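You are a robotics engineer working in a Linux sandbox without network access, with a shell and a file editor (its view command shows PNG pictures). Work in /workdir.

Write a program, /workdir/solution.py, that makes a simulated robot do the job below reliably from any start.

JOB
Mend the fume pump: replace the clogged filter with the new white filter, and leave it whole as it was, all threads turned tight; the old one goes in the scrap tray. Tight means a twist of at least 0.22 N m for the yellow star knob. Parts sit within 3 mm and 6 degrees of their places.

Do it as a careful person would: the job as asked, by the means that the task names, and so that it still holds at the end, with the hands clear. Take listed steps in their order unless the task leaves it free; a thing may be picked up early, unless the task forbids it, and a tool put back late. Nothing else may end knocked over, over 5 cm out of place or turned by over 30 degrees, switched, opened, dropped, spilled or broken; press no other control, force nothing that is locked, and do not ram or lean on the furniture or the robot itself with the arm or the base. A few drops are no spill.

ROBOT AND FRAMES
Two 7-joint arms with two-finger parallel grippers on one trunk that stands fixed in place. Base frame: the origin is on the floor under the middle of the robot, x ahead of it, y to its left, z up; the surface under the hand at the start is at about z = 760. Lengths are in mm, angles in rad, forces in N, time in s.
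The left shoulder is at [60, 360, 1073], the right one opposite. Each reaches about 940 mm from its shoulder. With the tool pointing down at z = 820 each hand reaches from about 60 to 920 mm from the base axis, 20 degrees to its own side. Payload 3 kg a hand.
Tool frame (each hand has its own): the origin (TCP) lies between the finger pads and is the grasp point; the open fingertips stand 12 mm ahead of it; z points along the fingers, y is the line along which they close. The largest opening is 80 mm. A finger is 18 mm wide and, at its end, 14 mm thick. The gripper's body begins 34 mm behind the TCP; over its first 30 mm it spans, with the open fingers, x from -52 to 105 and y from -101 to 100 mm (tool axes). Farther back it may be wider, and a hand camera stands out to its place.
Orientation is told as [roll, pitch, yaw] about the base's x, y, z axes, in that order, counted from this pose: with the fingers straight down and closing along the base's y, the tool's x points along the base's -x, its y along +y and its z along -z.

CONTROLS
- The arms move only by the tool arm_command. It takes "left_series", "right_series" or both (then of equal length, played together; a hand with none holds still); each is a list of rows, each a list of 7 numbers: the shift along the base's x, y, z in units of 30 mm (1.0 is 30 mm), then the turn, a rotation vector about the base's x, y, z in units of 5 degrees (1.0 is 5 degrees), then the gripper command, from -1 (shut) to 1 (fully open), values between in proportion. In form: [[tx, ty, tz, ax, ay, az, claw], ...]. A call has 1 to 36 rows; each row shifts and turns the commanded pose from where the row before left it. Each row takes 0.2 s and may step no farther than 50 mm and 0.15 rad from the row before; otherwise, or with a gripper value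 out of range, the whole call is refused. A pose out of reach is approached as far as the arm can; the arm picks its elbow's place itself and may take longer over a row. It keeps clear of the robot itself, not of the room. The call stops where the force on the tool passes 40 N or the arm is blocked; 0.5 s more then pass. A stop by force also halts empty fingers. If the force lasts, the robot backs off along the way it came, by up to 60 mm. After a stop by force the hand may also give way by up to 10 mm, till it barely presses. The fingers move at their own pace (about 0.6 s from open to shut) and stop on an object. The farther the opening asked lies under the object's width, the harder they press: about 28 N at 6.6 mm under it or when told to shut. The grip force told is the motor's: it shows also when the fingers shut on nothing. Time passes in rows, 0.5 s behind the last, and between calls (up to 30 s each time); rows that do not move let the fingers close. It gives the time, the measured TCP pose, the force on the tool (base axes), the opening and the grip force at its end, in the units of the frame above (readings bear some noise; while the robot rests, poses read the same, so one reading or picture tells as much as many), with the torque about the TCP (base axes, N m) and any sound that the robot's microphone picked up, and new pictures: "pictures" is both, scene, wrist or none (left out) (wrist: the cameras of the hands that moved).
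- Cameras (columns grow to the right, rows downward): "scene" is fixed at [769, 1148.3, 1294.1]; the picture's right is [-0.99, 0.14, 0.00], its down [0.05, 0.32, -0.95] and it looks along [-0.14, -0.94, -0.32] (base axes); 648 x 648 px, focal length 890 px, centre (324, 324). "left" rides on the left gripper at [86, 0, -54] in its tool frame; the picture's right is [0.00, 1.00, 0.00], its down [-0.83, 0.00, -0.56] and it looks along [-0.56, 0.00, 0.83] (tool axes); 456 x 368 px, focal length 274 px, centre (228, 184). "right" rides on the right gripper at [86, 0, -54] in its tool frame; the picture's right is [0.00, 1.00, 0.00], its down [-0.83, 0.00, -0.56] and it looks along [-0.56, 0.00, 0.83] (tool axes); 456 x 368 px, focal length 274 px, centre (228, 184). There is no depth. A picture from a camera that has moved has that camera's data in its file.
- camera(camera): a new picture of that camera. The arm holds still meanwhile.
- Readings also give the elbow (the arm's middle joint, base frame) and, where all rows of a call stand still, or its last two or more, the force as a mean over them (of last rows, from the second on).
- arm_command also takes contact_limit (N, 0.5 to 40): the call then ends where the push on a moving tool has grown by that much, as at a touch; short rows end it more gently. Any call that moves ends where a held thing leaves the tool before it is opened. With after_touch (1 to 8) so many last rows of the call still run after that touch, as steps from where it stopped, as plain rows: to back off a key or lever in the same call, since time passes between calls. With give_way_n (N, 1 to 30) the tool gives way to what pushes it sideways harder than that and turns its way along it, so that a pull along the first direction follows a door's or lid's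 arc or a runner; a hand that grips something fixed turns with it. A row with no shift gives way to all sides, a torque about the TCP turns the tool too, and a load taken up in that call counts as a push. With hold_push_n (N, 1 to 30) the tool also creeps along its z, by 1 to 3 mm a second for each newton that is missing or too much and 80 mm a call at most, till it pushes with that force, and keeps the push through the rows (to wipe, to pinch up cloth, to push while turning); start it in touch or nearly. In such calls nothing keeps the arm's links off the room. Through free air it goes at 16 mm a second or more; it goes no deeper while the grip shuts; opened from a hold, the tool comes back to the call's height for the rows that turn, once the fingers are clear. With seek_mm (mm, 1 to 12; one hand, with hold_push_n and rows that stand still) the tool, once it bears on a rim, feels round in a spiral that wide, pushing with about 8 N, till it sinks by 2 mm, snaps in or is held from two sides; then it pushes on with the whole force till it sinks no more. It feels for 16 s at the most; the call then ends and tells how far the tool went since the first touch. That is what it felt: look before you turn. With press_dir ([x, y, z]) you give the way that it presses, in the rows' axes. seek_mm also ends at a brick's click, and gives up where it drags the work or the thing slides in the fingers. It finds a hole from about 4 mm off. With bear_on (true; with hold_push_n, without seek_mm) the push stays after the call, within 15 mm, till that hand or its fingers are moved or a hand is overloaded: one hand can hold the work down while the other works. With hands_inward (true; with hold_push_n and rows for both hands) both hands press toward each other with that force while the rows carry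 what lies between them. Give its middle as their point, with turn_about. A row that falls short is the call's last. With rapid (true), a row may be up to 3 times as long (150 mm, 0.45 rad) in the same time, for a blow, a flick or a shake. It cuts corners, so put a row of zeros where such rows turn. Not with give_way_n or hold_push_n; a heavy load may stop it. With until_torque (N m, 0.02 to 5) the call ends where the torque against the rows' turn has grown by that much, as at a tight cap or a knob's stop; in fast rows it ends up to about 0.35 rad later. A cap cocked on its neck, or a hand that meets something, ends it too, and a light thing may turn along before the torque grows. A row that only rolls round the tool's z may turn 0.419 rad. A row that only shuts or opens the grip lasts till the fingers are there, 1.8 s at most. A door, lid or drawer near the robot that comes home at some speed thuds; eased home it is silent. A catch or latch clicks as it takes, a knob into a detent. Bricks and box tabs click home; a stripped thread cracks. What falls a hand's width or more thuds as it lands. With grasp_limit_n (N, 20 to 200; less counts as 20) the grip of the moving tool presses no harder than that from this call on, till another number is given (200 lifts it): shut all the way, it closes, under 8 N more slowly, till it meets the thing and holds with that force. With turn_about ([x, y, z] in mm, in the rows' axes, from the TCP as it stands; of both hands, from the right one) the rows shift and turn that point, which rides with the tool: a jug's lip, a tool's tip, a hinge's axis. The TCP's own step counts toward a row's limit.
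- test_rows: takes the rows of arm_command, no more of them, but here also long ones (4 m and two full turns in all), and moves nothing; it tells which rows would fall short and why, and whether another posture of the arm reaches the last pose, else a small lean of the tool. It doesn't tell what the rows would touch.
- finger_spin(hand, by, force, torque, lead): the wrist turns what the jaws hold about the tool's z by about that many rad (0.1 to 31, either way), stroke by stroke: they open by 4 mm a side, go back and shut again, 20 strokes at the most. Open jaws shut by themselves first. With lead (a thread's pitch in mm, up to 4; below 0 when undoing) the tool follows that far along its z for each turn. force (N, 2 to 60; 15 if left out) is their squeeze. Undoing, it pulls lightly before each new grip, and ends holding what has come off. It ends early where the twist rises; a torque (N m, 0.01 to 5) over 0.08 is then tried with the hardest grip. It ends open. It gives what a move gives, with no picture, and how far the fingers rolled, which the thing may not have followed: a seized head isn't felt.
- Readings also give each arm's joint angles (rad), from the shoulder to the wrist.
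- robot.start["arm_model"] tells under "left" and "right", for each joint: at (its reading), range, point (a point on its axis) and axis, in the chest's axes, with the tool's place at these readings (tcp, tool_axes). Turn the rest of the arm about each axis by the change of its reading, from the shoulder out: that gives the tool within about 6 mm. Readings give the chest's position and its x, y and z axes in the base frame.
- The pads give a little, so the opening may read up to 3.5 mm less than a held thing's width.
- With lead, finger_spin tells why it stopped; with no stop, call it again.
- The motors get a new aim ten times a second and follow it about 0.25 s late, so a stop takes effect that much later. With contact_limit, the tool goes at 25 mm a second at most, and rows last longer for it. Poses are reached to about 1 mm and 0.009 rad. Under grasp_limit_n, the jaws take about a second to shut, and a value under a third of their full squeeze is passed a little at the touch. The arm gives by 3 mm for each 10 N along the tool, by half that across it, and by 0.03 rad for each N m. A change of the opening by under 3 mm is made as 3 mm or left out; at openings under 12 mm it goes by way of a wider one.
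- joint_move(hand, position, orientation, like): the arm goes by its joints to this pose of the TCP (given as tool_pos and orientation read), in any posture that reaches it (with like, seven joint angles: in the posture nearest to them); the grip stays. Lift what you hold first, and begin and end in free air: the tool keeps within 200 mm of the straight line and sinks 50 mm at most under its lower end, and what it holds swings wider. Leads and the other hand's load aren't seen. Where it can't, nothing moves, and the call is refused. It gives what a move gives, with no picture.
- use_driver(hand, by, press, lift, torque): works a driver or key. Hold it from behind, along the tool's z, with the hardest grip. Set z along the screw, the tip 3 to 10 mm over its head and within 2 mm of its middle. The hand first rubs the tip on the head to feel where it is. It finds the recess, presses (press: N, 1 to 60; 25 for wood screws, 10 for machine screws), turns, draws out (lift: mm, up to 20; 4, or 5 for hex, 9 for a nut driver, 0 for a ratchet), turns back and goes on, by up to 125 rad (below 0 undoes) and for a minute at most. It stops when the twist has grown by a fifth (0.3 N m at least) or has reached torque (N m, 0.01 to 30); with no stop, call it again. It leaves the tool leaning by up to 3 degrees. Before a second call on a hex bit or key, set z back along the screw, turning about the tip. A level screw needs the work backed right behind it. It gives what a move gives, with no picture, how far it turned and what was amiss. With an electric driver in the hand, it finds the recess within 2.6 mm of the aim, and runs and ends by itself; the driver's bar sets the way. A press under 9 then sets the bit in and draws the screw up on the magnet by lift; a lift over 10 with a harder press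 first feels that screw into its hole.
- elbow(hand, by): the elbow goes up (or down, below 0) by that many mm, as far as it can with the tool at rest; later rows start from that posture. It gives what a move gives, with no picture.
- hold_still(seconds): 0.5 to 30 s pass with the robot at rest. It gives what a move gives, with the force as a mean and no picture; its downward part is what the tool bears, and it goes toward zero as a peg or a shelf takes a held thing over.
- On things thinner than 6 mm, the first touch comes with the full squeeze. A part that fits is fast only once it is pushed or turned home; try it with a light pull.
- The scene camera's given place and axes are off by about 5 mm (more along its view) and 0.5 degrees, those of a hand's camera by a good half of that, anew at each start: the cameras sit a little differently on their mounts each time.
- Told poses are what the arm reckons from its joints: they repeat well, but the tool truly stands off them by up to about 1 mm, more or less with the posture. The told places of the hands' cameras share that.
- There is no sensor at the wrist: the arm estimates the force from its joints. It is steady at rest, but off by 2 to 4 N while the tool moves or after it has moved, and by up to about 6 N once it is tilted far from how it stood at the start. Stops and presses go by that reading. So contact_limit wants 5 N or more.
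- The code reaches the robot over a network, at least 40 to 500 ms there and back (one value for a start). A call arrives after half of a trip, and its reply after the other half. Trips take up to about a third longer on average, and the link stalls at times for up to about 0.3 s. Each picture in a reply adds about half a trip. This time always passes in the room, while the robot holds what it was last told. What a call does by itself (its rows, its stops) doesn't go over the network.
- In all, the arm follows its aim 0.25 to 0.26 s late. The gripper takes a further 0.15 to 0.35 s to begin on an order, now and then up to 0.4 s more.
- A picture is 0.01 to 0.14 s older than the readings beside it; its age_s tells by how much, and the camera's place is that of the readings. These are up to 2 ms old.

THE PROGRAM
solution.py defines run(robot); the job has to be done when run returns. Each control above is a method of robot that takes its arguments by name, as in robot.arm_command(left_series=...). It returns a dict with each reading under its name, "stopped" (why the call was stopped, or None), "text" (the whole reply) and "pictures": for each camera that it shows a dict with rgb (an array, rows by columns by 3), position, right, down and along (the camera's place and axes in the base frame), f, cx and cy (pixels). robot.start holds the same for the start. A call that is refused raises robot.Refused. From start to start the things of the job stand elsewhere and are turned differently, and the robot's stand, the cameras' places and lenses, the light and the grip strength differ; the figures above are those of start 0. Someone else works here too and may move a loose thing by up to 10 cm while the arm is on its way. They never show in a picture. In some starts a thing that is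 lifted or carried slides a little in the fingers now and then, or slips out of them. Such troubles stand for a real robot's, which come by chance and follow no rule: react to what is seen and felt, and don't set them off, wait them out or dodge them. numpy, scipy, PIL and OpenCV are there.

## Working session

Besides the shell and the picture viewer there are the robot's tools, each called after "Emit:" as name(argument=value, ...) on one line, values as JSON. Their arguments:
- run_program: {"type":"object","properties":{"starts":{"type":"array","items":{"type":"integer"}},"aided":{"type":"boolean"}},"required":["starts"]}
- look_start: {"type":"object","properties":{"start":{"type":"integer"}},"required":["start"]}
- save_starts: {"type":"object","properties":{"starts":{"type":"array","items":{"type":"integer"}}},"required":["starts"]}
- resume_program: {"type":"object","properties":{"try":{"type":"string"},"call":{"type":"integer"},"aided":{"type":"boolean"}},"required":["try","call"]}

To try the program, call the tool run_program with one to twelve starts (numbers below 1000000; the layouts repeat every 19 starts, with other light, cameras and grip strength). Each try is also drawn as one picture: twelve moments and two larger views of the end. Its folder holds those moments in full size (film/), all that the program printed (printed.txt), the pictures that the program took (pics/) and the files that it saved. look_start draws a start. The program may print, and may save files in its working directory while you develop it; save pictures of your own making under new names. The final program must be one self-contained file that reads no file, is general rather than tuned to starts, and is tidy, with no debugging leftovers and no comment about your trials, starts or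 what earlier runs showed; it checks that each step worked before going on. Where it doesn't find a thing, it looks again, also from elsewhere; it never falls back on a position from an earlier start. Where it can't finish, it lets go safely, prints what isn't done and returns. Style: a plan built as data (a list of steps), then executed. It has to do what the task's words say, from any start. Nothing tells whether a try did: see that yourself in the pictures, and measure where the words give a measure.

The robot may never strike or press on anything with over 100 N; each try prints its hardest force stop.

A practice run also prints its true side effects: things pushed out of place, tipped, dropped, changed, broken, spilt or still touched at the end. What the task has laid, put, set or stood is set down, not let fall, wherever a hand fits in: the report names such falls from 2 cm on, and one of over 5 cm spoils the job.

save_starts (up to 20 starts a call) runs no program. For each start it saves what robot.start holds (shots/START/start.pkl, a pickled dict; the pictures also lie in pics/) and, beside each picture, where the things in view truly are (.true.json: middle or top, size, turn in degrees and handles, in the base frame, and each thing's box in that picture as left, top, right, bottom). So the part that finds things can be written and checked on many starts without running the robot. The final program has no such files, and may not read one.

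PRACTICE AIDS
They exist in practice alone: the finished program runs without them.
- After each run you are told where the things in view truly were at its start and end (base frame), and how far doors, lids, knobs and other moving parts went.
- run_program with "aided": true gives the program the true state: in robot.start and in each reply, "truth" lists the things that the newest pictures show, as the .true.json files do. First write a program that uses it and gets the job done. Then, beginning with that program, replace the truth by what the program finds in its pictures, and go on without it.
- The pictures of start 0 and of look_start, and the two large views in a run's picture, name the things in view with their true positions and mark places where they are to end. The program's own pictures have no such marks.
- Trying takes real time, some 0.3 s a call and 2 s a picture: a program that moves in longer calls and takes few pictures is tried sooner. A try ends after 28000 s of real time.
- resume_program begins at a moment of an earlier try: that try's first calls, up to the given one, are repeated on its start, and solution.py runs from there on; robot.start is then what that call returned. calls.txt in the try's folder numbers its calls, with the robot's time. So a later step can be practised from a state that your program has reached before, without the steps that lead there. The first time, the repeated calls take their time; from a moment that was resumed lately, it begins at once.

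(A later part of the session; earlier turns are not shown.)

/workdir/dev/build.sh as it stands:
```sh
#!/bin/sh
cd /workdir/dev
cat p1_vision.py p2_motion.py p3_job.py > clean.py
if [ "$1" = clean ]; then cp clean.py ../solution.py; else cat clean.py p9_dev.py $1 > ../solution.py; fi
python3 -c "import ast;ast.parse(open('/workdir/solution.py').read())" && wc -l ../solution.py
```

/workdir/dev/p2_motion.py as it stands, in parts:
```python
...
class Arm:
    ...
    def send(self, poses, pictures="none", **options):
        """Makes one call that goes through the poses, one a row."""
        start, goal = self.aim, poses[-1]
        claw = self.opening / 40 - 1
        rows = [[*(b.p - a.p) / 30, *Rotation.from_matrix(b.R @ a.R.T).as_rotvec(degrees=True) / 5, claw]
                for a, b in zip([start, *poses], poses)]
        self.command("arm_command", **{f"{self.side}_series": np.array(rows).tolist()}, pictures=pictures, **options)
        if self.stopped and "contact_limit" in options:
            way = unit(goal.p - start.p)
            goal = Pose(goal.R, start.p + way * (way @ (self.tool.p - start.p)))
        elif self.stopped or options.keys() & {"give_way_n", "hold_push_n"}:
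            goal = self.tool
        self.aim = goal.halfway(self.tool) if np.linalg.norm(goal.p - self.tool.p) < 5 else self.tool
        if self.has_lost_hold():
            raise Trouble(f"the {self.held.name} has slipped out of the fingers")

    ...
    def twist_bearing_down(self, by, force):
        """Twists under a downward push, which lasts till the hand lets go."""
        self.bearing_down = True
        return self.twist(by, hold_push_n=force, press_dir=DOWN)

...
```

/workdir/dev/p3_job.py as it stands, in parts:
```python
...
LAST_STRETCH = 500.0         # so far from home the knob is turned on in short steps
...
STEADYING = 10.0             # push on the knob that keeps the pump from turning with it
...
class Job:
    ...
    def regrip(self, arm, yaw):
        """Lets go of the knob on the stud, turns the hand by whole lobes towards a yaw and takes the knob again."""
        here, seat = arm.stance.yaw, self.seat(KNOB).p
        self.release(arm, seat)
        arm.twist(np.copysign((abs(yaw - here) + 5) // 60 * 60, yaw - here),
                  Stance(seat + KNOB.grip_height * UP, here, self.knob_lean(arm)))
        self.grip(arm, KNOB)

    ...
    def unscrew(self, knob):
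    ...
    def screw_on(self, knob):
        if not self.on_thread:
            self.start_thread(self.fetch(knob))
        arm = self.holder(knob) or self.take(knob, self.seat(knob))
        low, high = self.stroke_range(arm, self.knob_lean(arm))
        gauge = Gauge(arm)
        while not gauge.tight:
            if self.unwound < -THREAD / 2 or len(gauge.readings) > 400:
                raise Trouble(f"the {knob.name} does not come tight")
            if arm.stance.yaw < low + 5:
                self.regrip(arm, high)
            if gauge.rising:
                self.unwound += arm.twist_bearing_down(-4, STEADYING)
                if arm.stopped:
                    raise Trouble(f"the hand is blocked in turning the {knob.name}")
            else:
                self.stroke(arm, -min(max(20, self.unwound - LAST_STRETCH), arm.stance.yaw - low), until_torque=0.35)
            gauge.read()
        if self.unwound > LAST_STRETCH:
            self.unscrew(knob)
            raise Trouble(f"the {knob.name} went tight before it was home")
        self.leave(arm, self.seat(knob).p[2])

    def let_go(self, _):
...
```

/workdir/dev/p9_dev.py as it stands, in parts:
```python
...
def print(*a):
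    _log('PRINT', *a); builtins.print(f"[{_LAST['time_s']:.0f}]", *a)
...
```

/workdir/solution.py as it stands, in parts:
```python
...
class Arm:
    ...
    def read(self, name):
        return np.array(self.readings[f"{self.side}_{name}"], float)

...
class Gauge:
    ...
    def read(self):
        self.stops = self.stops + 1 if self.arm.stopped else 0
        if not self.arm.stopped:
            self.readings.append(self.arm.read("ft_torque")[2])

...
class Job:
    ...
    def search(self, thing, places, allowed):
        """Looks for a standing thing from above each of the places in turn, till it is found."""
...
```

Emit:
run_program(starts=[228,229,230,231,232,236,237,238,239,242,243,256], aided=true)

```text
start 228: the program ran to its end; ended at 191 s after 114 calls; force stops 0; side effects: none; picture: runs/037_start228/film.png
truly, at the start (base frame, mm): white filter middle [681.0, -156.0, 782.0], turned 121.0 degrees; clamp disc middle [735.0, 20.0, 877.0], turned -90.0 degrees; clear cover middle [735.0, 20.0, 861.0], turned -90.0 degrees; yellow star knob middle [735.0, 20.0, 912.0], turned -90.0 degrees; clogged filter middle [735.0, 20.0, 848.0], turned -90.0 degrees; scrap tray top [765.0, 265.0, 762.0], turned -90.0 degrees; scrap tray middle [765.0, 265.0, 770.0], turned -90.0 degrees; fume pump middle [735.0, 57.0, 836.0], turned -90.0 degrees; cross screwdriver middle [875.0, 260.0, 772.0], turned -87.0 degrees; parts scale tare button middle [884.0, 405.0, 779.0], slid to -0.0 (shut 0.0, open 2.0)
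truly, at the end (base frame, mm): white filter middle [681.0, -156.0, 782.0], turned 121.0 degrees; clamp disc middle [734.0, 19.0, 877.0], turned -91.0 degrees; clear cover middle [734.0, 19.0, 860.0], turned -92.0 degrees; yellow star knob middle [734.0, 19.0, 912.0], turned -151.0 degrees; clogged filter middle [734.0, 19.0, 848.0], turned -91.0 degrees; scrap tray top [765.0, 265.0, 762.0], turned -90.0 degrees
truly, parts that move: parts scale tare button slides from 0 (shut) to 2 (open) mm: -0 at the start, -0 to -0 on the way, -0 at the end; cell tester button slides from 0 (shut) to 7 (open) mm: -0 at the start, -0 to -0 on the way, -0 at the end
[191] The pump is mended.

start 229: the program ran to its end; ended at 206 s after 117 calls; force stops 0; side effects: none; picture: runs/037_start229/film.png
truly, at the start (base frame, mm): white filter middle [564.0, -106.0, 782.0], turned 4.0 degrees; clamp disc middle [635.0, 20.0, 877.0], turned -90.0 degrees; clear cover middle [635.0, 20.0, 861.0], turned -90.0 degrees; yellow star knob middle [635.0, 20.0, 912.0], turned -90.0 degrees; clogged filter middle [635.0, 20.0, 848.0], turned -90.0 degrees; scrap tray top [665.0, 265.0, 762.0], turned -90.0 degrees; magnifying glass middle [980.0, -60.0, 1129.0], turned -90.0 degrees; scrap tray middle [665.0, 265.0, 770.0], turned -90.0 degrees; fume pump middle [635.0, 57.0, 836.0], turned -90.0 degrees; hex key middle [765.0, -140.0, 762.0], turned -85.0 degrees; marker pen middle [765.0, -300.0, 769.0], turned -94.0 degrees; cross screwdriver middle [775.0, 260.0, 772.0], turned -87.0 degrees; safety goggles middle [1060.0, -280.0, 1157.0], turned -90.0 degrees
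truly, at the end (base frame, mm): white filter middle [564.0, -106.0, 782.0], turned 4.0 degrees; clamp disc middle [634.0, 19.0, 877.0], turned -91.0 degrees; clear cover middle [634.0, 19.0, 860.0], turned -92.0 degrees; yellow star knob middle [634.0, 19.0, 912.0], turned -152.0 degrees; clogged filter middle [634.0, 19.0, 848.0], turned -91.0 degrees; scrap tray top [665.0, 265.0, 762.0], turned -90.0 degrees
truly, parts that move: cell tester button slides from 0 (shut) to 7 (open) mm: -0 at the start, -0 to -0 on the way, -0 at the end
[206] The pump is mended.

start 230: the program ran to its end; ended at 235 s after 125 calls; force stops 0; side effects: none; picture: runs/037_start230/film.png
truly, at the start (base frame, mm): white filter middle [783.0, -186.0, 782.0], turned -103.0 degrees; clamp disc middle [735.0, -30.0, 877.0], turned -90.0 degrees; clear cover middle [735.0, -30.0, 861.0], turned -90.0 degrees; yellow star knob middle [735.0, -30.0, 912.0], turned -90.0 degrees; clogged filter middle [735.0, -30.0, 848.0], turned -90.0 degrees; scrap tray top [765.0, 215.0, 762.0], turned -90.0 degrees; fume pump middle [735.0, 7.0, 836.0], turned -90.0 degrees
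truly, at the end (base frame, mm): white filter middle [783.0, -186.0, 782.0], turned -103.0 degrees; clamp disc middle [734.0, -31.0, 877.0], turned -91.0 degrees; clear cover middle [734.0, -31.0, 860.0], turned -92.0 degrees; yellow star knob middle [734.0, -31.0, 912.0], turned -154.0 degrees; clogged filter middle [734.0, -31.0, 848.0], turned -91.0 degrees; scrap tray top [765.0, 215.0, 762.0], turned -90.0 degrees
truly, parts that move: cell tester button slides from 0 (shut) to 7 (open) mm: -0 at the start, -0 to -0 on the way, -0 at the end
[235] The pump is mended.

start 231: the program ran to its end; ended at 298 s after 143 calls; force stops 0; side effects: none; picture: runs/037_start231/film.png
truly, at the start (base frame, mm): white filter middle [489.0, -95.0, 782.0], turned 102.0 degrees; clamp disc middle [585.0, 20.0, 877.0], turned -90.0 degrees; clear cover middle [585.0, 20.0, 861.0], turned -90.0 degrees; yellow star knob middle [585.0, 20.0, 912.0], turned -90.0 degrees; clogged filter middle [585.0, 20.0, 848.0], turned -90.0 degrees; scrap tray top [615.0, 265.0, 762.0], turned -90.0 degrees; scrap tray middle [615.0, 265.0, 770.0], turned -90.0 degrees; fume pump middle [585.0, 57.0, 836.0], turned -90.0 degrees; cross screwdriver middle [725.0, 260.0, 772.0], turned -87.0 degrees; hex key middle [715.0, -140.0, 762.0], turned -85.0 degrees
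truly, at the end (base frame, mm): white filter middle [489.0, -95.0, 782.0], turned 102.0 degrees; clamp disc middle [585.0, 19.0, 877.0], turned -91.0 degrees; clear cover middle [585.0, 19.0, 860.0], turned -91.0 degrees; yellow star knob middle [585.0, 19.0, 912.0], turned -149.0 degrees; clogged filter middle [585.0, 19.0, 848.0], turned -91.0 degrees; scrap tray top [615.0, 265.0, 762.0], turned -90.0 degrees; scrap tray middle [615.0, 265.0, 770.0], turned -90.0 degrees; parts scale tare button middle [734.0, 405.0, 779.0], slid to -0.0 (shut 0.0, open 2.0); aa battery middle [736.0, -516.0, 767.0], turned -104.0 degrees
truly, parts that move: parts scale tare button slides from 0 (shut) to 2 (open) mm: -0 at the start, -0 to -0 on the way, -0 at the end; cell tester button slides from 0 (shut) to 7 (open) mm: -0 at the start, -0 to -0 on the way, -0 at the end
[297] The pump is mended.

start 232: the program ran to its end; ended at 175 s after 99 calls; force stops 0; side effects: none; picture: runs/037_start232/film.png
truly, at the start (base frame, mm): white filter middle [657.0, -131.0, 782.0], turned 168.0 degrees; clamp disc middle [735.0, 20.0, 877.0], turned -90.0 degrees; clear cover middle [735.0, 20.0, 861.0], turned -90.0 degrees; yellow star knob middle [735.0, 20.0, 912.0], turned -90.0 degrees; clogged filter middle [735.0, 20.0, 848.0], turned -90.0 degrees; scrap tray top [765.0, 265.0, 762.0], turned -90.0 degrees
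truly, at the end (base frame, mm): white filter middle [657.0, -131.0, 782.0], turned 168.0 degrees; clamp disc middle [735.0, 19.0, 877.0], turned -91.0 degrees; clear cover middle [735.0, 19.0, 860.0], turned -92.0 degrees; yellow star knob middle [735.0, 19.0, 912.0], turned -156.0 degrees; clogged filter middle [735.0, 19.0, 848.0], turned -91.0 degrees; scrap tray top [765.0, 265.0, 762.0], turned -90.0 degrees
truly, parts that move: cell tester button slides from 0 (shut) to 7 (open) mm: -0 at the start, -0 to -0 on the way, -0 at the end
[174] The pump is mended.

start 236: the program ran to its end; ended at 248 s after 149 calls; force stops 0; side effects: none; picture: runs/037_start236/film.png
truly, at the start (base frame, mm): white filter middle [733.0, -190.0, 782.0], turned 110.0 degrees; clamp disc middle [685.0, 20.0, 877.0], turned -90.0 degrees; clear cover middle [685.0, 20.0, 861.0], turned -90.0 degrees; yellow star knob middle [685.0, 20.0, 912.0], turned -90.0 degrees; clogged filter middle [685.0, 20.0, 848.0], turned -90.0 degrees; scrap tray top [715.0, 265.0, 762.0], turned -90.0 degrees; scrap tray middle [715.0, 265.0, 770.0], turned -90.0 degrees; fume pump middle [685.0, 57.0, 836.0], turned -90.0 degrees; cross screwdriver middle [825.0, 260.0, 772.0], turned -87.0 degrees; marker pen middle [815.0, -300.0, 769.0], turned -94.0 degrees; parts scale tare button middle [834.0, 405.0, 779.0], slid to -0.0 (shut 0.0, open 2.0); hex key middle [815.0, -140.0, 762.0], turned -85.0 degrees
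truly, at the end (base frame, mm): white filter middle [733.0, -190.0, 782.0], turned 110.0 degrees; clamp disc middle [684.0, 19.0, 877.0], turned -90.0 degrees; clear cover middle [684.0, 19.0, 860.0], turned -91.0 degrees; yellow star knob middle [684.0, 19.0, 912.0], turned -148.0 degrees; clogged filter middle [684.0, 19.0, 848.0], turned -90.0 degrees; scrap tray top [715.0, 265.0, 762.0], turned -90.0 degrees
truly, parts that move: parts scale tare button slides from 0 (shut) to 2 (open) mm: -0 at the start, -0 to -0 on the way, -0 at the end; cell tester button slides from 0 (shut) to 7 (open) mm: -0 at the start, -0 to -0 on the way, -0 at the end
[248] The pump is mended.

start 237: the program ran to its end; ended at 284 s after 132 calls; force stops 0; side effects: none; picture: runs/037_start237/film.png
truly, at the start (base frame, mm): white filter middle [784.0, -102.0, 782.0], turned -153.0 degrees; clamp disc middle [785.0, 20.0, 877.0], turned -90.0 degrees; clear cover middle [785.0, 20.0, 861.0], turned -90.0 degrees; yellow star knob middle [785.0, 20.0, 912.0], turned -90.0 degrees; clogged filter middle [785.0, 20.0, 848.0], turned -90.0 degrees; scrap tray top [815.0, 265.0, 762.0], turned -90.0 degrees; fume pump middle [785.0, 57.0, 836.0], turned -90.0 degrees
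truly, at the end (base frame, mm): white filter middle [784.0, -102.0, 782.0], turned -153.0 degrees; clamp disc middle [786.0, 19.0, 877.0], turned -92.0 degrees; clear cover middle [786.0, 19.0, 860.0], turned -93.0 degrees; yellow star knob middle [786.0, 19.0, 912.0], turned -161.0 degrees; clogged filter middle [786.0, 19.0, 848.0], turned -91.0 degrees; scrap tray top [815.0, 265.0, 762.0], turned -90.0 degrees
truly, parts that move: cell tester button slides from 0 (shut) to 7 (open) mm: -0 at the start, -0 to -0 on the way, -0 at the end
[284] The pump is mended.

start 238: the program ran to its end; ended at 215 s after 129 calls; force stops 0; side effects: none; picture: runs/037_start238/film.png
truly, at the start (base frame, mm): white filter middle [692.0, -257.0, 782.0], turned -141.0 degrees; clamp disc middle [785.0, -80.0, 877.0], turned -90.0 degrees; clear cover middle [785.0, -80.0, 861.0], turned -90.0 degrees; yellow star knob middle [785.0, -80.0, 912.0], turned -90.0 degrees; clogged filter middle [785.0, -80.0, 848.0], turned -90.0 degrees; scrap tray top [815.0, 165.0, 762.0], turned -90.0 degrees; scrap tray middle [815.0, 165.0, 770.0], turned -90.0 degrees
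truly, at the end (base frame, mm): white filter middle [692.0, -257.0, 782.0], turned -141.0 degrees; clamp disc middle [785.0, -80.0, 877.0], turned -91.0 degrees; clear cover middle [785.0, -80.0, 860.0], turned -91.0 degrees; yellow star knob middle [785.0, -80.0, 912.0], turned -147.0 degrees; clogged filter middle [785.0, -80.0, 848.0], turned -91.0 degrees; scrap tray top [815.0, 165.0, 762.0], turned -90.0 degrees
truly, parts that move: cell tester button slides from 0 (shut) to 7 (open) mm: -0 at the start, -0 to -0 on the way, -0 at the end
[214] The pump is mended.

start 239: the program ran to its end; ended at 234 s after 126 calls; force stops 0; side effects: none; picture: runs/037_start239/film.png
truly, at the start (base frame, mm): white filter middle [641.0, -216.0, 782.0], turned -8.0 degrees; clamp disc middle [635.0, -80.0, 877.0], turned -90.0 degrees; clear cover middle [635.0, -80.0, 861.0], turned -90.0 degrees; yellow star knob middle [635.0, -80.0, 912.0], turned -90.0 degrees; clogged filter middle [635.0, -80.0, 848.0], turned -90.0 degrees; scrap tray top [665.0, 165.0, 762.0], turned -90.0 degrees; marker pen middle [765.0, -400.0, 769.0], turned -94.0 degrees; hex key middle [765.0, -240.0, 762.0], turned -85.0 degrees
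truly, at the end (base frame, mm): white filter middle [641.0, -216.0, 782.0], turned -8.0 degrees; clamp disc middle [635.0, -81.0, 877.0], turned -91.0 degrees; clear cover middle [635.0, -81.0, 860.0], turned -92.0 degrees; yellow star knob middle [635.0, -81.0, 912.0], turned -160.0 degrees; clogged filter middle [635.0, -81.0, 848.0], turned -91.0 degrees; scrap tray top [665.0, 165.0, 762.0], turned -90.0 degrees
truly, parts that move: cell tester button slides from 0 (shut) to 7 (open) mm: -0 at the start, -0 to -0 on the way, -0 at the end
[234] The pump is mended.

start 242: the program ran to its end; ended at 285 s after 145 calls; force stops 0; side effects: none; picture: runs/037_start242/film.png
truly, at the start (base frame, mm): white filter middle [632.0, -142.0, 782.0], turned 171.0 degrees; clamp disc middle [685.0, -30.0, 877.0], turned -90.0 degrees; clear cover middle [685.0, -30.0, 861.0], turned -90.0 degrees; yellow star knob middle [685.0, -30.0, 912.0], turned -90.0 degrees; clogged filter middle [685.0, -30.0, 848.0], turned -90.0 degrees; scrap tray top [715.0, 215.0, 762.0], turned -90.0 degrees; scrap tray middle [715.0, 215.0, 770.0], turned -90.0 degrees; fume pump middle [685.0, 7.0, 836.0], turned -90.0 degrees
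truly, at the end (base frame, mm): white filter middle [632.0, -142.0, 782.0], turned 171.0 degrees; clamp disc middle [684.0, -30.0, 877.0], turned -91.0 degrees; clear cover middle [684.0, -30.0, 860.0], turned -91.0 degrees; yellow star knob middle [684.0, -30.0, 912.0], turned -148.0 degrees; clogged filter middle [684.0, -30.0, 848.0], turned -91.0 degrees; scrap tray top [715.0, 215.0, 762.0], turned -90.0 degrees
truly, parts that move: cell tester button slides from 0 (shut) to 7 (open) mm: -0 at the start, -0 to -0 on the way, -0 at the end
[285] The pump is mended.

start 243: the program ran to its end; ended at 264 s after 140 calls; force stops 0; side effects: none; picture: runs/037_start243/film.png
truly, at the start (base frame, mm): white filter middle [694.0, -210.0, 782.0], turned 64.0 degrees; clamp disc middle [735.0, -80.0, 877.0], turned -90.0 degrees; clear cover middle [735.0, -80.0, 861.0], turned -90.0 degrees; yellow star knob middle [735.0, -80.0, 912.0], turned -90.0 degrees; clogged filter middle [735.0, -80.0, 848.0], turned -90.0 degrees; scrap tray top [765.0, 165.0, 762.0], turned -90.0 degrees; scrap tray middle [765.0, 165.0, 770.0], turned -90.0 degrees; fume pump middle [735.0, -43.0, 836.0], turned -90.0 degrees
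truly, at the end (base frame, mm): white filter middle [694.0, -210.0, 782.0], turned 64.0 degrees; clamp disc middle [735.0, -81.0, 877.0], turned -91.0 degrees; clear cover middle [735.0, -81.0, 860.0], turned -91.0 degrees; yellow star knob middle [735.0, -81.0, 912.0], turned -154.0 degrees; clogged filter middle [735.0, -81.0, 848.0], turned -91.0 degrees; scrap tray top [765.0, 165.0, 762.0], turned -90.0 degrees
truly, parts that move: cell tester button slides from 0 (shut) to 7 (open) mm: -0 at the start, -0 to -0 on the way, -0 at the end
[264] The pump is mended.

start 256: the program ran to its end; ended at 305 s after 151 calls; force stops 0; side effects: none; picture: runs/037_start256/film.png
truly, at the start (base frame, mm): white filter middle [784.0, -102.0, 782.0], turned -153.0 degrees; clamp disc middle [785.0, 20.0, 877.0], turned -90.0 degrees; clear cover middle [785.0, 20.0, 861.0], turned -90.0 degrees; yellow star knob middle [785.0, 20.0, 912.0], turned -90.0 degrees; clogged filter middle [785.0, 20.0, 848.0], turned -90.0 degrees; scrap tray top [815.0, 265.0, 762.0], turned -90.0 degrees; fume pump middle [785.0, 57.0, 836.0], turned -90.0 degrees; scrap tray middle [815.0, 265.0, 770.0], turned -90.0 degrees
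truly, at the end (base frame, mm): white filter middle [784.0, -102.0, 782.0], turned -153.0 degrees; clamp disc middle [788.0, 16.0, 877.0], turned -104.0 degrees; clear cover middle [788.0, 16.0, 860.0], turned -105.0 degrees; yellow star knob middle [788.0, 16.0, 912.0], turned -159.0 degrees; clogged filter middle [788.0, 16.0, 848.0], turned -104.0 degrees; scrap tray top [815.0, 265.0, 762.0], turned -90.0 degrees
truly, parts that move: cell tester button slides from 0 (shut) to 7 (open) mm: -0 at the start, -0 to -0 on the way, -0 at the end
[305] The pump is mended.
```

```bash
cd /workdir/dev; cp final_031.py ../solution.py; cat > th.py <<'E'
import re,sys,glob,numpy as np
TH=[]
for pre in sys.argv[1:]:
  for d in sorted(glob.glob(f'/workdir/runs/{pre}*')):
    rows=[];after=[]
    def out(tag):
        s=' '.join(rows[-11:]); print(d[-3:],tag,'|',s)
    L=open(d+'/log.txt').read().split('\n'); on=False
    for l in L:
        if 'SCREW' in l or 'STEP screw' in l: rows=[];on=True
        m=re.search(r"\] +([rl]) (\d+) (\{.*\})? *\[([^\]]*)\] \[ *([-\d.]+) +([-\d.]+) +([-\d.]+) *\] F \[(.*?)\] T ([-\d.]+) gap ([\d.]+) J \[[^\]]*\] *(.*)",l)
        if m and on:
            o=m[3] or ''; t=f'{float(m[9]):.2f}'.replace('0.','.')
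            if "'hold_push_n': 1," in o: rows.append(f"E(Fz{m[8].split(',')[2].strip()} gap{m[10]})")
            elif "'hold_push_n': 10" in o: rows.append(t)
            elif 'until_torque' in o: rows.append('g'+(f'({t})' if 'stopped' in m[11] else t))
            elif not o and int(m[2])>1 and rows and rows[-1].startswith('E'):
                e=re.search(r'e\[(.*?)\]',m[11]); rows[-1]+='e'+','.join(e[1].split())
        m=re.search(r'THETA (\S+) (\S+) (.*)',l)
        if m: out(f'th {float(m[1]):.0f} pump {m[2]}'); TH.append(float(m[1])); on=False
    if on: out('')
print(sorted(TH))
E
python3 th.py 037
```

```text
228 th 62 pump -91.0 | g.36 g.39 g.31 E(Fz1.6 gap30.6)e-0.4,-0.1,1.6 g.37 g.76 .81 .95 .88 1.03 E(Fz2.5 gap30.8)e0.1,0.3,1.
228 th 60 pump -90.0 | g.38 g.29 g.36 g.48 .46 .51 .69 .74 1.02 1.12 E(Fz2.5 gap30.8)e-0.6,0.4,1.4
228 th 60 pump -91.0 | g.53 .60 .56 .64 .59 .53 .62 .84 1.00 .98 E(Fz-0.4 gap30.8)e0.3,0.6,3.
229 th 50 pump -90.0 | g.01 g-.11 g.00 g.15 .27 .21 .41 .56 .61 .61 E(Fz1.3 gap30.6)e0.5,-0.1,-0.5
229 th 66 pump -92.0 | .07 g.33 .25 .45 .48 .65 .63 .79 E(Fz0.4 gap30.8)e0.4,-0.1,-0.1 .70 E(Fz0.3 gap30.8)e-0.,-0.1,-0.8
229 th 61 pump -91.0 | g-.07 g-.05 g.10 g-.20 g.11 g.20 .52 .71 .70 .77 E(Fz2.6 gap30.8)e-0.2,0.,0.1
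230 th 75 pump -91.0 | -.20 g.02 g-.10 g-.16 g-.18 E(Fz3.3 gap30.6)e0.,-0.8,-0.1 g.08 g-.02 g.66 .76 E(Fz0.7 gap30.7)e0.6,-0.4,2.1
230 th 59 pump -91.0 | g-.36 g-.07 g-.20 g-.17 g.08 g.27 .35 .57 .80 .60 E(Fz-0.4 gap30.6)e0.1,0.3,-0.5
230 th 63 pump -91.0 | g-.16 g-.11 g-.06 g-.02 g(-.14) -.03 g-.01 g-.01 g.71 .73 E(Fz1.8 gap31.0)e0.1,0.4,0.7
231 th 62 pump -90.0 | g-.02 g-.14 E(Fz0.5 gap30.6)e-0.5,-0.5,-1.3 g.07 g.34 .27 .33 .60 .48 .70 E(Fz1.5 gap31.2)e-0.1,-0.1,0.2
231 th 62 pump -91.0 | -.06 g-.06 g-.03 g-.03 g.09 g.09 g(-.16) .82 E(Fz1.6 gap30.8)e-0.3,0.,-0.3 .60 E(Fz0.3 gap30.8)e0.4,0.3,-0.6
231 th 58 pump -91.0 | g-.01 g-.08 g-.02 g-.14 g.12 g.29 .39 .52 .62 .63 E(Fz1.2 gap30.8)e-0.1,0.6,0.
232 th 63 pump -91.0 | g.18 g.04 g.31 E(Fz1.2 gap30.7)e-0.8,0.,0.2 .13 g.25 g.68 .78 .69 .72 E(Fz1.0 gap31.0)e0.1,-0.2,-0.2
232 th 61 pump -91.0 | g.05 g-.10 g.12 g.00 g.03 g.13 g.27 g.84 .77 .82 E(Fz-0.4 gap31.0)e0.4,0.,0.5
232 th 65 pump -91.0 | g.04 g-.02 g.02 g.23 g.42 .36 .61 .74 .64 .88 E(Fz-0.2 gap31.0)e0.3,-0.1,-0.9
236 th 58 pump -91.0 | .43 .47 .37 .61 .54 .54 .64 .77 .52 .76 E(Fz2.2 gap31.0)e0.1,-0.2,-0.1
236 th 52 pump -90.0 | g.03 g.16 g.06 g.51 .40 .64 .56 .73 .61 .77 E(Fz1.4 gap30.4)e0.5,0.6,-0.
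236 th 58 pump -90.0 | g.07 g.15 g.17 g.16 g.26 g.31 .43 .64 .78 .80 E(Fz0.0 gap30.7)e0.2,0.5,-0.6
237 th 65 pump -91.0 | g-.14 g.04 g.36 .39 .11 .29 .64 .53 .70 .76 E(Fz1.0 gap31.3)e-0.1,-0.1,-0.8
237 th 60 pump -91.0 | g.00 g-.12 E(Fz1.7 gap30.9)e0.3,-0.3,0.3 g.06 g.31 .21 .49 .59 .57 .70 E(Fz0.1 gap31.1)e-0.1,-0.4,-0.9
237 th 70 pump -91.0 | .46 .52 .61 .57 .55 .52 E(Fz0.4 gap30.9)e0.1,-0.9,-0.5 .66 .85 .86 E(Fz1.6 gap31.3)e0.2,0.2,-1.6
238 th 53 pump -90.0 | g.02 g.04 g.13 g.14 E(Fz0.9 gap30.7)e0.2,-0.5,-2.1 g.29 .56 .65 .73 .97 E(Fz0.9 gap31.1)e-0.7,-0.3,-1.4
238 th 57 pump -90.0 | g.14 g.03 g.06 g.14 g.23 g.47 .75 .48 .75 .82 E(Fz1.7 gap30.8)e-0.,0.,-2.2
238 th 56 pump -91.0 | g.15 g.36 .38 .49 .26 .41 .51 .83 .75 .83 E(Fz-0.1 gap30.9)e0.,0.5,-0.6
239 th 63 pump -91.0 | g-.04 g(-.18) .01 g.07 E(Fz1.2 gap30.9)e-2.5,-0.6,-2.4 g.02 g.53 .65 .54 .74 E(Fz-0.6 gap31.3)e-0.9,-0.1,-0.3
239 th 63 pump -91.0 | g-.17 g-.12 g-.21 g-.09 g-.05 g-.15 g.36 .61 .65 .62 E(Fz-2.1 gap30.9)e0.,0.1,-0.2
239 th 69 pump -91.0 | g.01 g(-.31) .23 .34 .46 .38 .43 .64 .58 .84 E(Fz-0.2 gap31.1)e-0.4,0.1,-0.2
242 th 51 pump -90.0 | g.14 g.00 E(Fz1.4 gap30.7)e-0.5,-0.2,-0.9 g.20 .26 .20 .46 .66 .69 .60 E(Fz-2.2 gap30.7)e-0.4,0.6,0.2
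242 th 66 pump -91.0 | g-.03 g.01 g-.03 g.06 g.11 g.01 g.11 g.34 .66 .93 E(Fz2.3 gap31.0)e0.4,0.1,-0.7
242 th 57 pump -91.0 | g.08 g.25 .55 .50 .44 .43 .70 .65 .57 .82 E(Fz-0.5 gap31.3)e-0.1,2.8,-1.8
243 th 55 pump -91.0 | g-.01 g.15 g.14 E(Fz0.8 gap30.8)e0.,-0.7,0. g.29 .48 .46 .53 .71 .73 E(Fz1.3 gap30.8)e-0.6,0.1,-0.1
243 th 60 pump -90.0 | g.05 g.11 g.04 g.33 .54 .28 .51 .44 .62 .79 E(Fz0.9 gap30.8)e-0.4,0.1,-0.4
243 th 63 pump -91.0 | g.04 g.02 g.11 g.05 g.13 g.12 g.20 g.57 .77 .90 E(Fz2.2 gap30.8)e-0.2,0.1,0.5
256 th 69 pump -94.0 | .34 .41 .44 .73 .55 .25 .16 .70 .78 1.08 E(Fz1.2 gap31.0)e-1.,0.8,1.
256 th 66 pump -105.0 | g-.07 g.02 g.11 g.08 g.49 .43 .60 .79 .44 .61 E(Fz0.2 gap31.0)e-0.1,0.1,-0.3
256 th 55 pump -104.0 | g-.02 g.12 g.48 .30 .35 .43 .58 .62 .67 .78 E(Fz0.8 gap31.0)e-0.4,0.6,-0.4
[50.0, 51.0, 52.0, 53.0, 55.0, 55.0, 56.0, 57.0, 57.0, 58.0, 58.0, 58.0, 59.0, 60.0, 60.0, 60.0, 60.0, 61.0, 61.0, 62.0, 62.0, 62.0, 63.0, 63.0, 63.0, 63.0, 63.0, 65.0, 65.0, 66.0, 66.0, 66.0, 69.0, 69.0, 70.0, 75.0]
```

```bash
cd /workdir; awk '/THETA/{n++} n==1' runs/037_start256/log.txt | grep -v "pic " | sed 's/ J \[[^]]*\]//; s/give_way_n/gw/; s/until_torque/ut/; s/, .press_dir.: \[0, 0, -1\]//' | cut -c1-175 | tail -50
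```

```text
[132.5 #61] THETA 69.0 -94.0 [787.0, 18.0, 912.0]
[134.7 #62]    r 1  [787.6, 17.9, 964.2] [  0.  -15.1  10.8] F [0.8, -1.1, 1.2] T 0.09 gap 52.1 e[-0.3  0.9 -0.2]  
[135.6 #63] seek_near fume pump [787.8  17.  835.5] head -5 tilt 0.0 r=0.76 (0.1s) TRUE [790.0, 55.0, 836.0] yaw -94.0 tilt 0
[135.6 #63] seek_near yellow star knob [786.   16.  911.7] head -50 tilt 0.0 r=0.52 (0.4s) TRUE [787.0, 18.0, 912.0] yaw -163.0 tilt 0
[137.2 #64]    r 1  [788.2, 16.8, 949.7] [  0.  -15.1  10.5] F [0.0, -0.6, 1.8] T 0.03 gap 52.1 e[ 0.4 -0.2  0.3]  
[139.5 #65]    r 8 {'contact_limit': 8} [788.2, 16.5, 919.0] [  0.  -15.   10.5] F [0.8, -0.5, 0.5] T 0.02 gap 52.1   
[141.7 #66]    r 1  [788.2, 16.6, 919.3] [  0.  -15.   10.8] F [-2.5, -2.7, 2.3] T 0.49 gap 31.9 e[ 0.1 -0.1  0.1]  
[143.1 #67]    r 1  [788.2, 16.4, 919.2] [  0.  -15.   10.5] F [1.0, 0.1, 0.8] T -0.04 gap 47.7 e[ 0.  -0.2 -0.1]  
[144.0 #68]    r 1  [788.1, 17.3, 917.4] [  0.  -15.   10.4] F [0.7, -0.3, 0.6] T 0.0 gap 47.7 e[ 0.3  0.3 -0.6]  
[145.8 #69]    r 1  [787.9, 16.6, 917.7] [ -0.1 -14.9  10.8] F [-3.7, -6.6, 2.3] T 0.1 gap 31.9 e[-0.1 -0.5  0. ]  
[148.9 #70]    r 12 {'gw': 2} [786.5, 17.8, 917.6] [  0.  -14.8  87.1] F [1.7, 3.7, 1.2] T -0.01 gap 31.0   
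[150.2 #71]    r 1  [786.9, 16.3, 919.1] [ -0.1 -14.8  87.2] F [-0.4, -0.6, 1.0] T 0.15 gap 48.0 e[ 0.4 -1.5  1.5]  
[154.4 #72]    r 17  [788.3, 16.3, 918.7] [  0.2 -14.9 -33.1] F [1.7, -1.7, 0.0] T 0.05 gap 48.0 e[ 0.5 -0.7  0.5]  
[156.3 #73]    r 1  [787.9, 14.6, 918.7] [  0.  -14.9 -33. ] F [-2.4, -6.9, 1.7] T 0.12 gap 30.7 e[-0.2 -2.   0.2]  
[160.6 #74]    r 18 {'gw': 2} [787.0, 16.8, 919.1] [  0.3 -15.   87.5] F [-0.8, -1.1, 1.5] T 0.14 gap 30.7   
[161.9 #75]    r 1  [787.6, 16.9, 919.8] [  0.1 -15.1  87.5] F [1.8, -0.5, 1.1] T 0.14 gap 47.7 e[0.6 0.1 0.7]  
[166.1 #76]    r 17  [786.9, 16.5, 918.0] [  0.  -15.1 -32.6] F [1.0, -0.5, 1.0] T -0.07 gap 47.7 e[-0.7  0.2 -0.5]  
[167.9 #77]    r 1  [786.7, 15.5, 918.9] [ -0.1 -15.2 -32.6] F [-2.7, -4.4, 0.6] T -0.09 gap 31.0 e[-0.6 -0.9  0.6]  
[170.4 #78]    r 9 {'gw': 2} [786.6, 15.1, 919.1] [  0.  -15.2  25.9] F [1.5, -3.4, 1.1] T 0.17 gap 31.0   
[170.4 #78] SCREW
[172.0 #79]    r 4 {'gw': 2, 'ut': 0.35} [786.6, 15.2, 919.0] [  0.  -15.2   5.9] F [0.1, 1.4, 0.6] T 0.1 gap 31.0   
[173.5 #80]    r 4 {'gw': 2, 'ut': 0.35} [786.6, 15.3, 919.0] [ -0.1 -15.2 -14.4] F [-4.0, 0.6, 1.3] T 0.02 gap 31.0   
[175.0 #81]    r 4 {'gw': 2, 'ut': 0.35} [786.7, 15.4, 918.9] [ -0.1 -15.2 -32.3] F [-0.9, -0.4, 0.6] T -0.07 gap 31.0   
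[176.3 #82]    r 1  [787.0, 15.3, 919.8] [ -0.1 -15.2 -32.4] F [1.1, -0.5, 0.3] T -0.02 gap 48.0 e[ 0.3 -0.1  0.9]  
[180.8 #83]    r 17  [787.0, 16.1, 917.8] [  0.1 -14.8  87.6] F [0.2, -1.3, 0.5] T 0.08 gap 48.0 e[-0.6 -0.2 -0.7]  
[182.6 #84]    r 1  [787.2, 16.0, 918.2] [  0.1 -14.8  87.5] F [-0.6, -1.8, 1.3] T 0.06 gap 31.0 e[-0.1 -0.2  0. ]  
[184.2 #85]    r 4 {'gw': 2, 'ut': 0.35} [787.5, 15.9, 918.1] [  0.1 -14.8  67.3] F [1.7, -0.8, 1.3] T 0.05 gap 31.0   
[185.7 #86]    r 4 {'gw': 2, 'ut': 0.35} [787.7, 15.9, 917.9] [  0.1 -14.8  47.4] F [1.2, -1.3, 0.9] T 0.01 gap 31.0   
[187.2 #87]    r 4 {'gw': 2, 'ut': 0.35} [787.9, 15.6, 917.8] [  0.1 -14.8  27.5] F [1.0, -1.8, 2.0] T 0.15 gap 31.0   
[188.7 #88]    r 4 {'gw': 2, 'ut': 0.35} [788.2, 15.1, 917.9] [  0.1 -14.8   7.7] F [-0.3, -2.3, 1.8] T 0.13 gap 31.0   
[190.6 #89]    r 4 {'gw': 2, 'ut': 0.35} [788.2, 14.7, 917.8] [  0.  -14.8 -12.1] F [0.1, -1.3, 1.2] T -0.07 gap 31.0   
[192.5 #90]    r 4 {'gw': 2, 'ut': 0.35} [787.8, 14.5, 918.0] [  0.  -14.8 -32.3] F [-0.9, -2.2, 0.3] T 0.02 gap 31.0   
[193.8 #91]    r 1  [787.8, 14.5, 918.0] [  0.  -14.8 -32.4] F [0.5, -1.0, 0.0] T -0.04 gap 48.0 e[0. 0. 0.]  
[197.9 #92]    r 17  [788.0, 15.6, 918.5] [  0.  -14.9  87.6] F [-0.3, -1.2, 1.7] T 0.09 gap 48.0 e[ 0.4 -0.7  0.3]  
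[199.7 #93]    r 1  [787.5, 15.6, 918.1] [  0.  -14.9  87.4] F [-4.5, -2.8, 2.1] T 0.11 gap 31.0 e[-0.3 -0.4 -0.3]  
[201.6 #94]    r 4 {'gw': 2, 'ut': 0.35} [787.6, 15.5, 918.0] [  0.  -14.8  67.7] F [-1.0, -2.2, 2.1] T 0.11 gap 31.0   
[203.2 #95]    r 4 {'gw': 2, 'ut': 0.35} [787.2, 15.4, 918.0] [  0.  -14.8  47.7] F [-1.0, -1.8, 0.8] T 0.08 gap 31.0   
[205.4 #96]    r 4 {'gw': 2, 'ut': 0.35} [787.8, 14.8, 917.9] [  0.7 -15.   27.8] F [-2.4, -3.4, 0.8] T 0.49 gap 31.0   
[206.6 #97]    r 2 {'hold_push_n': 10.0} [787.9, 14.6, 917.9] [  0.6 -15.2  24.5] F [-5.6, -6.3, 9.7] T 0.43 gap 31.0   
[207.7 #98]    r 2 {'hold_push_n': 10.0} [788.0, 14.6, 917.8] [  0.3 -15.5  20.7] F [-0.4, -3.7, 9.8] T 0.6 gap 31.0   
[208.8 #99]    r 2 {'hold_push_n': 10.0} [787.6, 14.8, 917.7] [ -0.1 -15.5  16.7] F [-6.3, -8.7, 11.9] T 0.79 gap 31.0   
[209.9 #100]    r 2 {'hold_push_n': 10.0} [786.9, 15.4, 917.7] [ -0.2 -15.5  12.7] F [-9.8, -7.6, 13.0] T 0.44 gap 31.0   
[211.0 #101]    r 2 {'hold_push_n': 10.0} [786.8, 15.9, 917.5] [ -0.1 -15.3   8.7] F [-3.9, -3.7, 8.6] T 0.61 gap 31.3   
[213.3 #102]    r 8 {'hold_push_n': 1} [787.2, 15.6, 917.5] [ -0.2 -15.    7.9] F [4.2, 3.1, 0.2] T 0.1 gap 31.0   
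[215.0 #103]    r 1  [787.6, 15.5, 917.5] [ -0.2 -15.    8. ] F [0.1, -1.1, 0.6] T 0.11 gap 48.0 e[ 0.4 -0.1  0. ]  
[216.1 #104]    r 2  [787.3, 15.7, 962.2] [ -0.2 -15.1   7.5] F [0.3, -1.0, 0.2] T 0.06 gap 48.0 e[-0.1  0.1 -0.3]  
[217.1 #105] seek_near fume pump [799.8  14.5 835.5] head -5 tilt 0.0 r=0.19 (0.1s) TRUE [796.0, 52.0, 836.0] yaw -105.0 tilt 0
[217.1 #105] seek_near yellow star knob [785.6  15.1 911.7] head -51 tilt 0.0 r=0.62 (0.4s) TRUE [786.0, 17.0, 912.0] yaw -171.0 tilt 0
```

```bash
cd /workdir/dev; python3 - <<'E'
def rep(f,a,b):
    s=open(f).read(); assert s.count(a)==1,(f,a,s.count(a)); open(f,'w').write(s.replace(a,b))
rep('p3_job.py','''        if self.unwound > LAST_STRETCH:
            self.unscrew(knob)
''','''        if self.unwound > LAST_STRETCH:
            self.regrip(arm, low)
            self.unwound += arm.twist_bearing_down(60, STEADYING)
            self.unscrew(knob)
''')
E
./build.sh; sed -n '/^class Gauge/,/^class Job/p' p3_job.py; sed -n '/def screw_on/,/def let_go/p' p3_job.py; awk 'length>120{print FILENAME": "FNR}' p?_vision.py p2_motion.py p3_job.py
```

```text
1567 ../solution.py
class Gauge:
    """Judges the twist on the knob from the noisy readings at the ends of the strokes."""

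    def __init__(self, arm):
        self.arm, self.readings, self.gap = arm, [0.0], arm.read("finger_gap")
        self.stopped = False   # whether the robot has stopped the last stroke; its reading then tells nothing

    def read(self):
        self.stopped = bool(self.arm.stopped)
        if not self.stopped:
            self.readings.append(self.arm.read("ft_torque")[2])

    def last(self, count):
        """The last readings, over those of the open hand and of the knob running free."""
        zero = max(np.median(self.arm.idle[-9:]), np.clip(np.median(self.readings), 0, 0.15))
        return np.array(self.readings[-count:]) - zero

    def mean(self, count):
        return self.last(count).sum() / count

    @property
    def rising(self):
        return self.stopped or self.last(10).max() > 0.3 or max(self.mean(1), self.mean(2), self.mean(3)) > 0.13

    @property
    def tight(self):
        prised_open = self.arm.read("finger_gap") > self.gap + 1.5   # the fingers can twist no harder
        return self.mean(2) > TIGHT + 0.2 or self.mean(4) > TIGHT - 0.2 * prised_open


class Job:
    def screw_on(self, knob):
        if not self.on_thread:
            self.start_thread(self.fetch(knob))
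        arm = self.holder(knob) or self.take(knob, self.seat(knob))
        low, high = self.stroke_range(arm, self.knob_lean(arm))
        gauge = Gauge(arm)
        while not gauge.tight:
            if self.unwound < -THREAD / 2 or len(gauge.readings) > 400:
                raise Trouble(f"the {knob.name} does not come tight")
            if arm.stance.yaw < low + 5:
                self.regrip(arm, high)
            if gauge.rising:
                self.unwound += arm.twist_bearing_down(-4, STEADYING)
                if arm.stopped:
                    raise Trouble(f"the hand is blocked in turning the {knob.name}")
            else:
                self.stroke(arm, -min(max(20, self.unwound - LAST_STRETCH), arm.stance.yaw - low), until_torque=0.35)
            gauge.read()
        if self.unwound > LAST_STRETCH:
            self.regrip(arm, low)
            self.unwound += arm.twist_bearing_down(60, STEADYING)
            self.unscrew(knob)
            raise Trouble(f"the {knob.name} went tight before it was home")
        self.leave(arm, self.seat(knob).p[2])

    def let_go(self, _):
```

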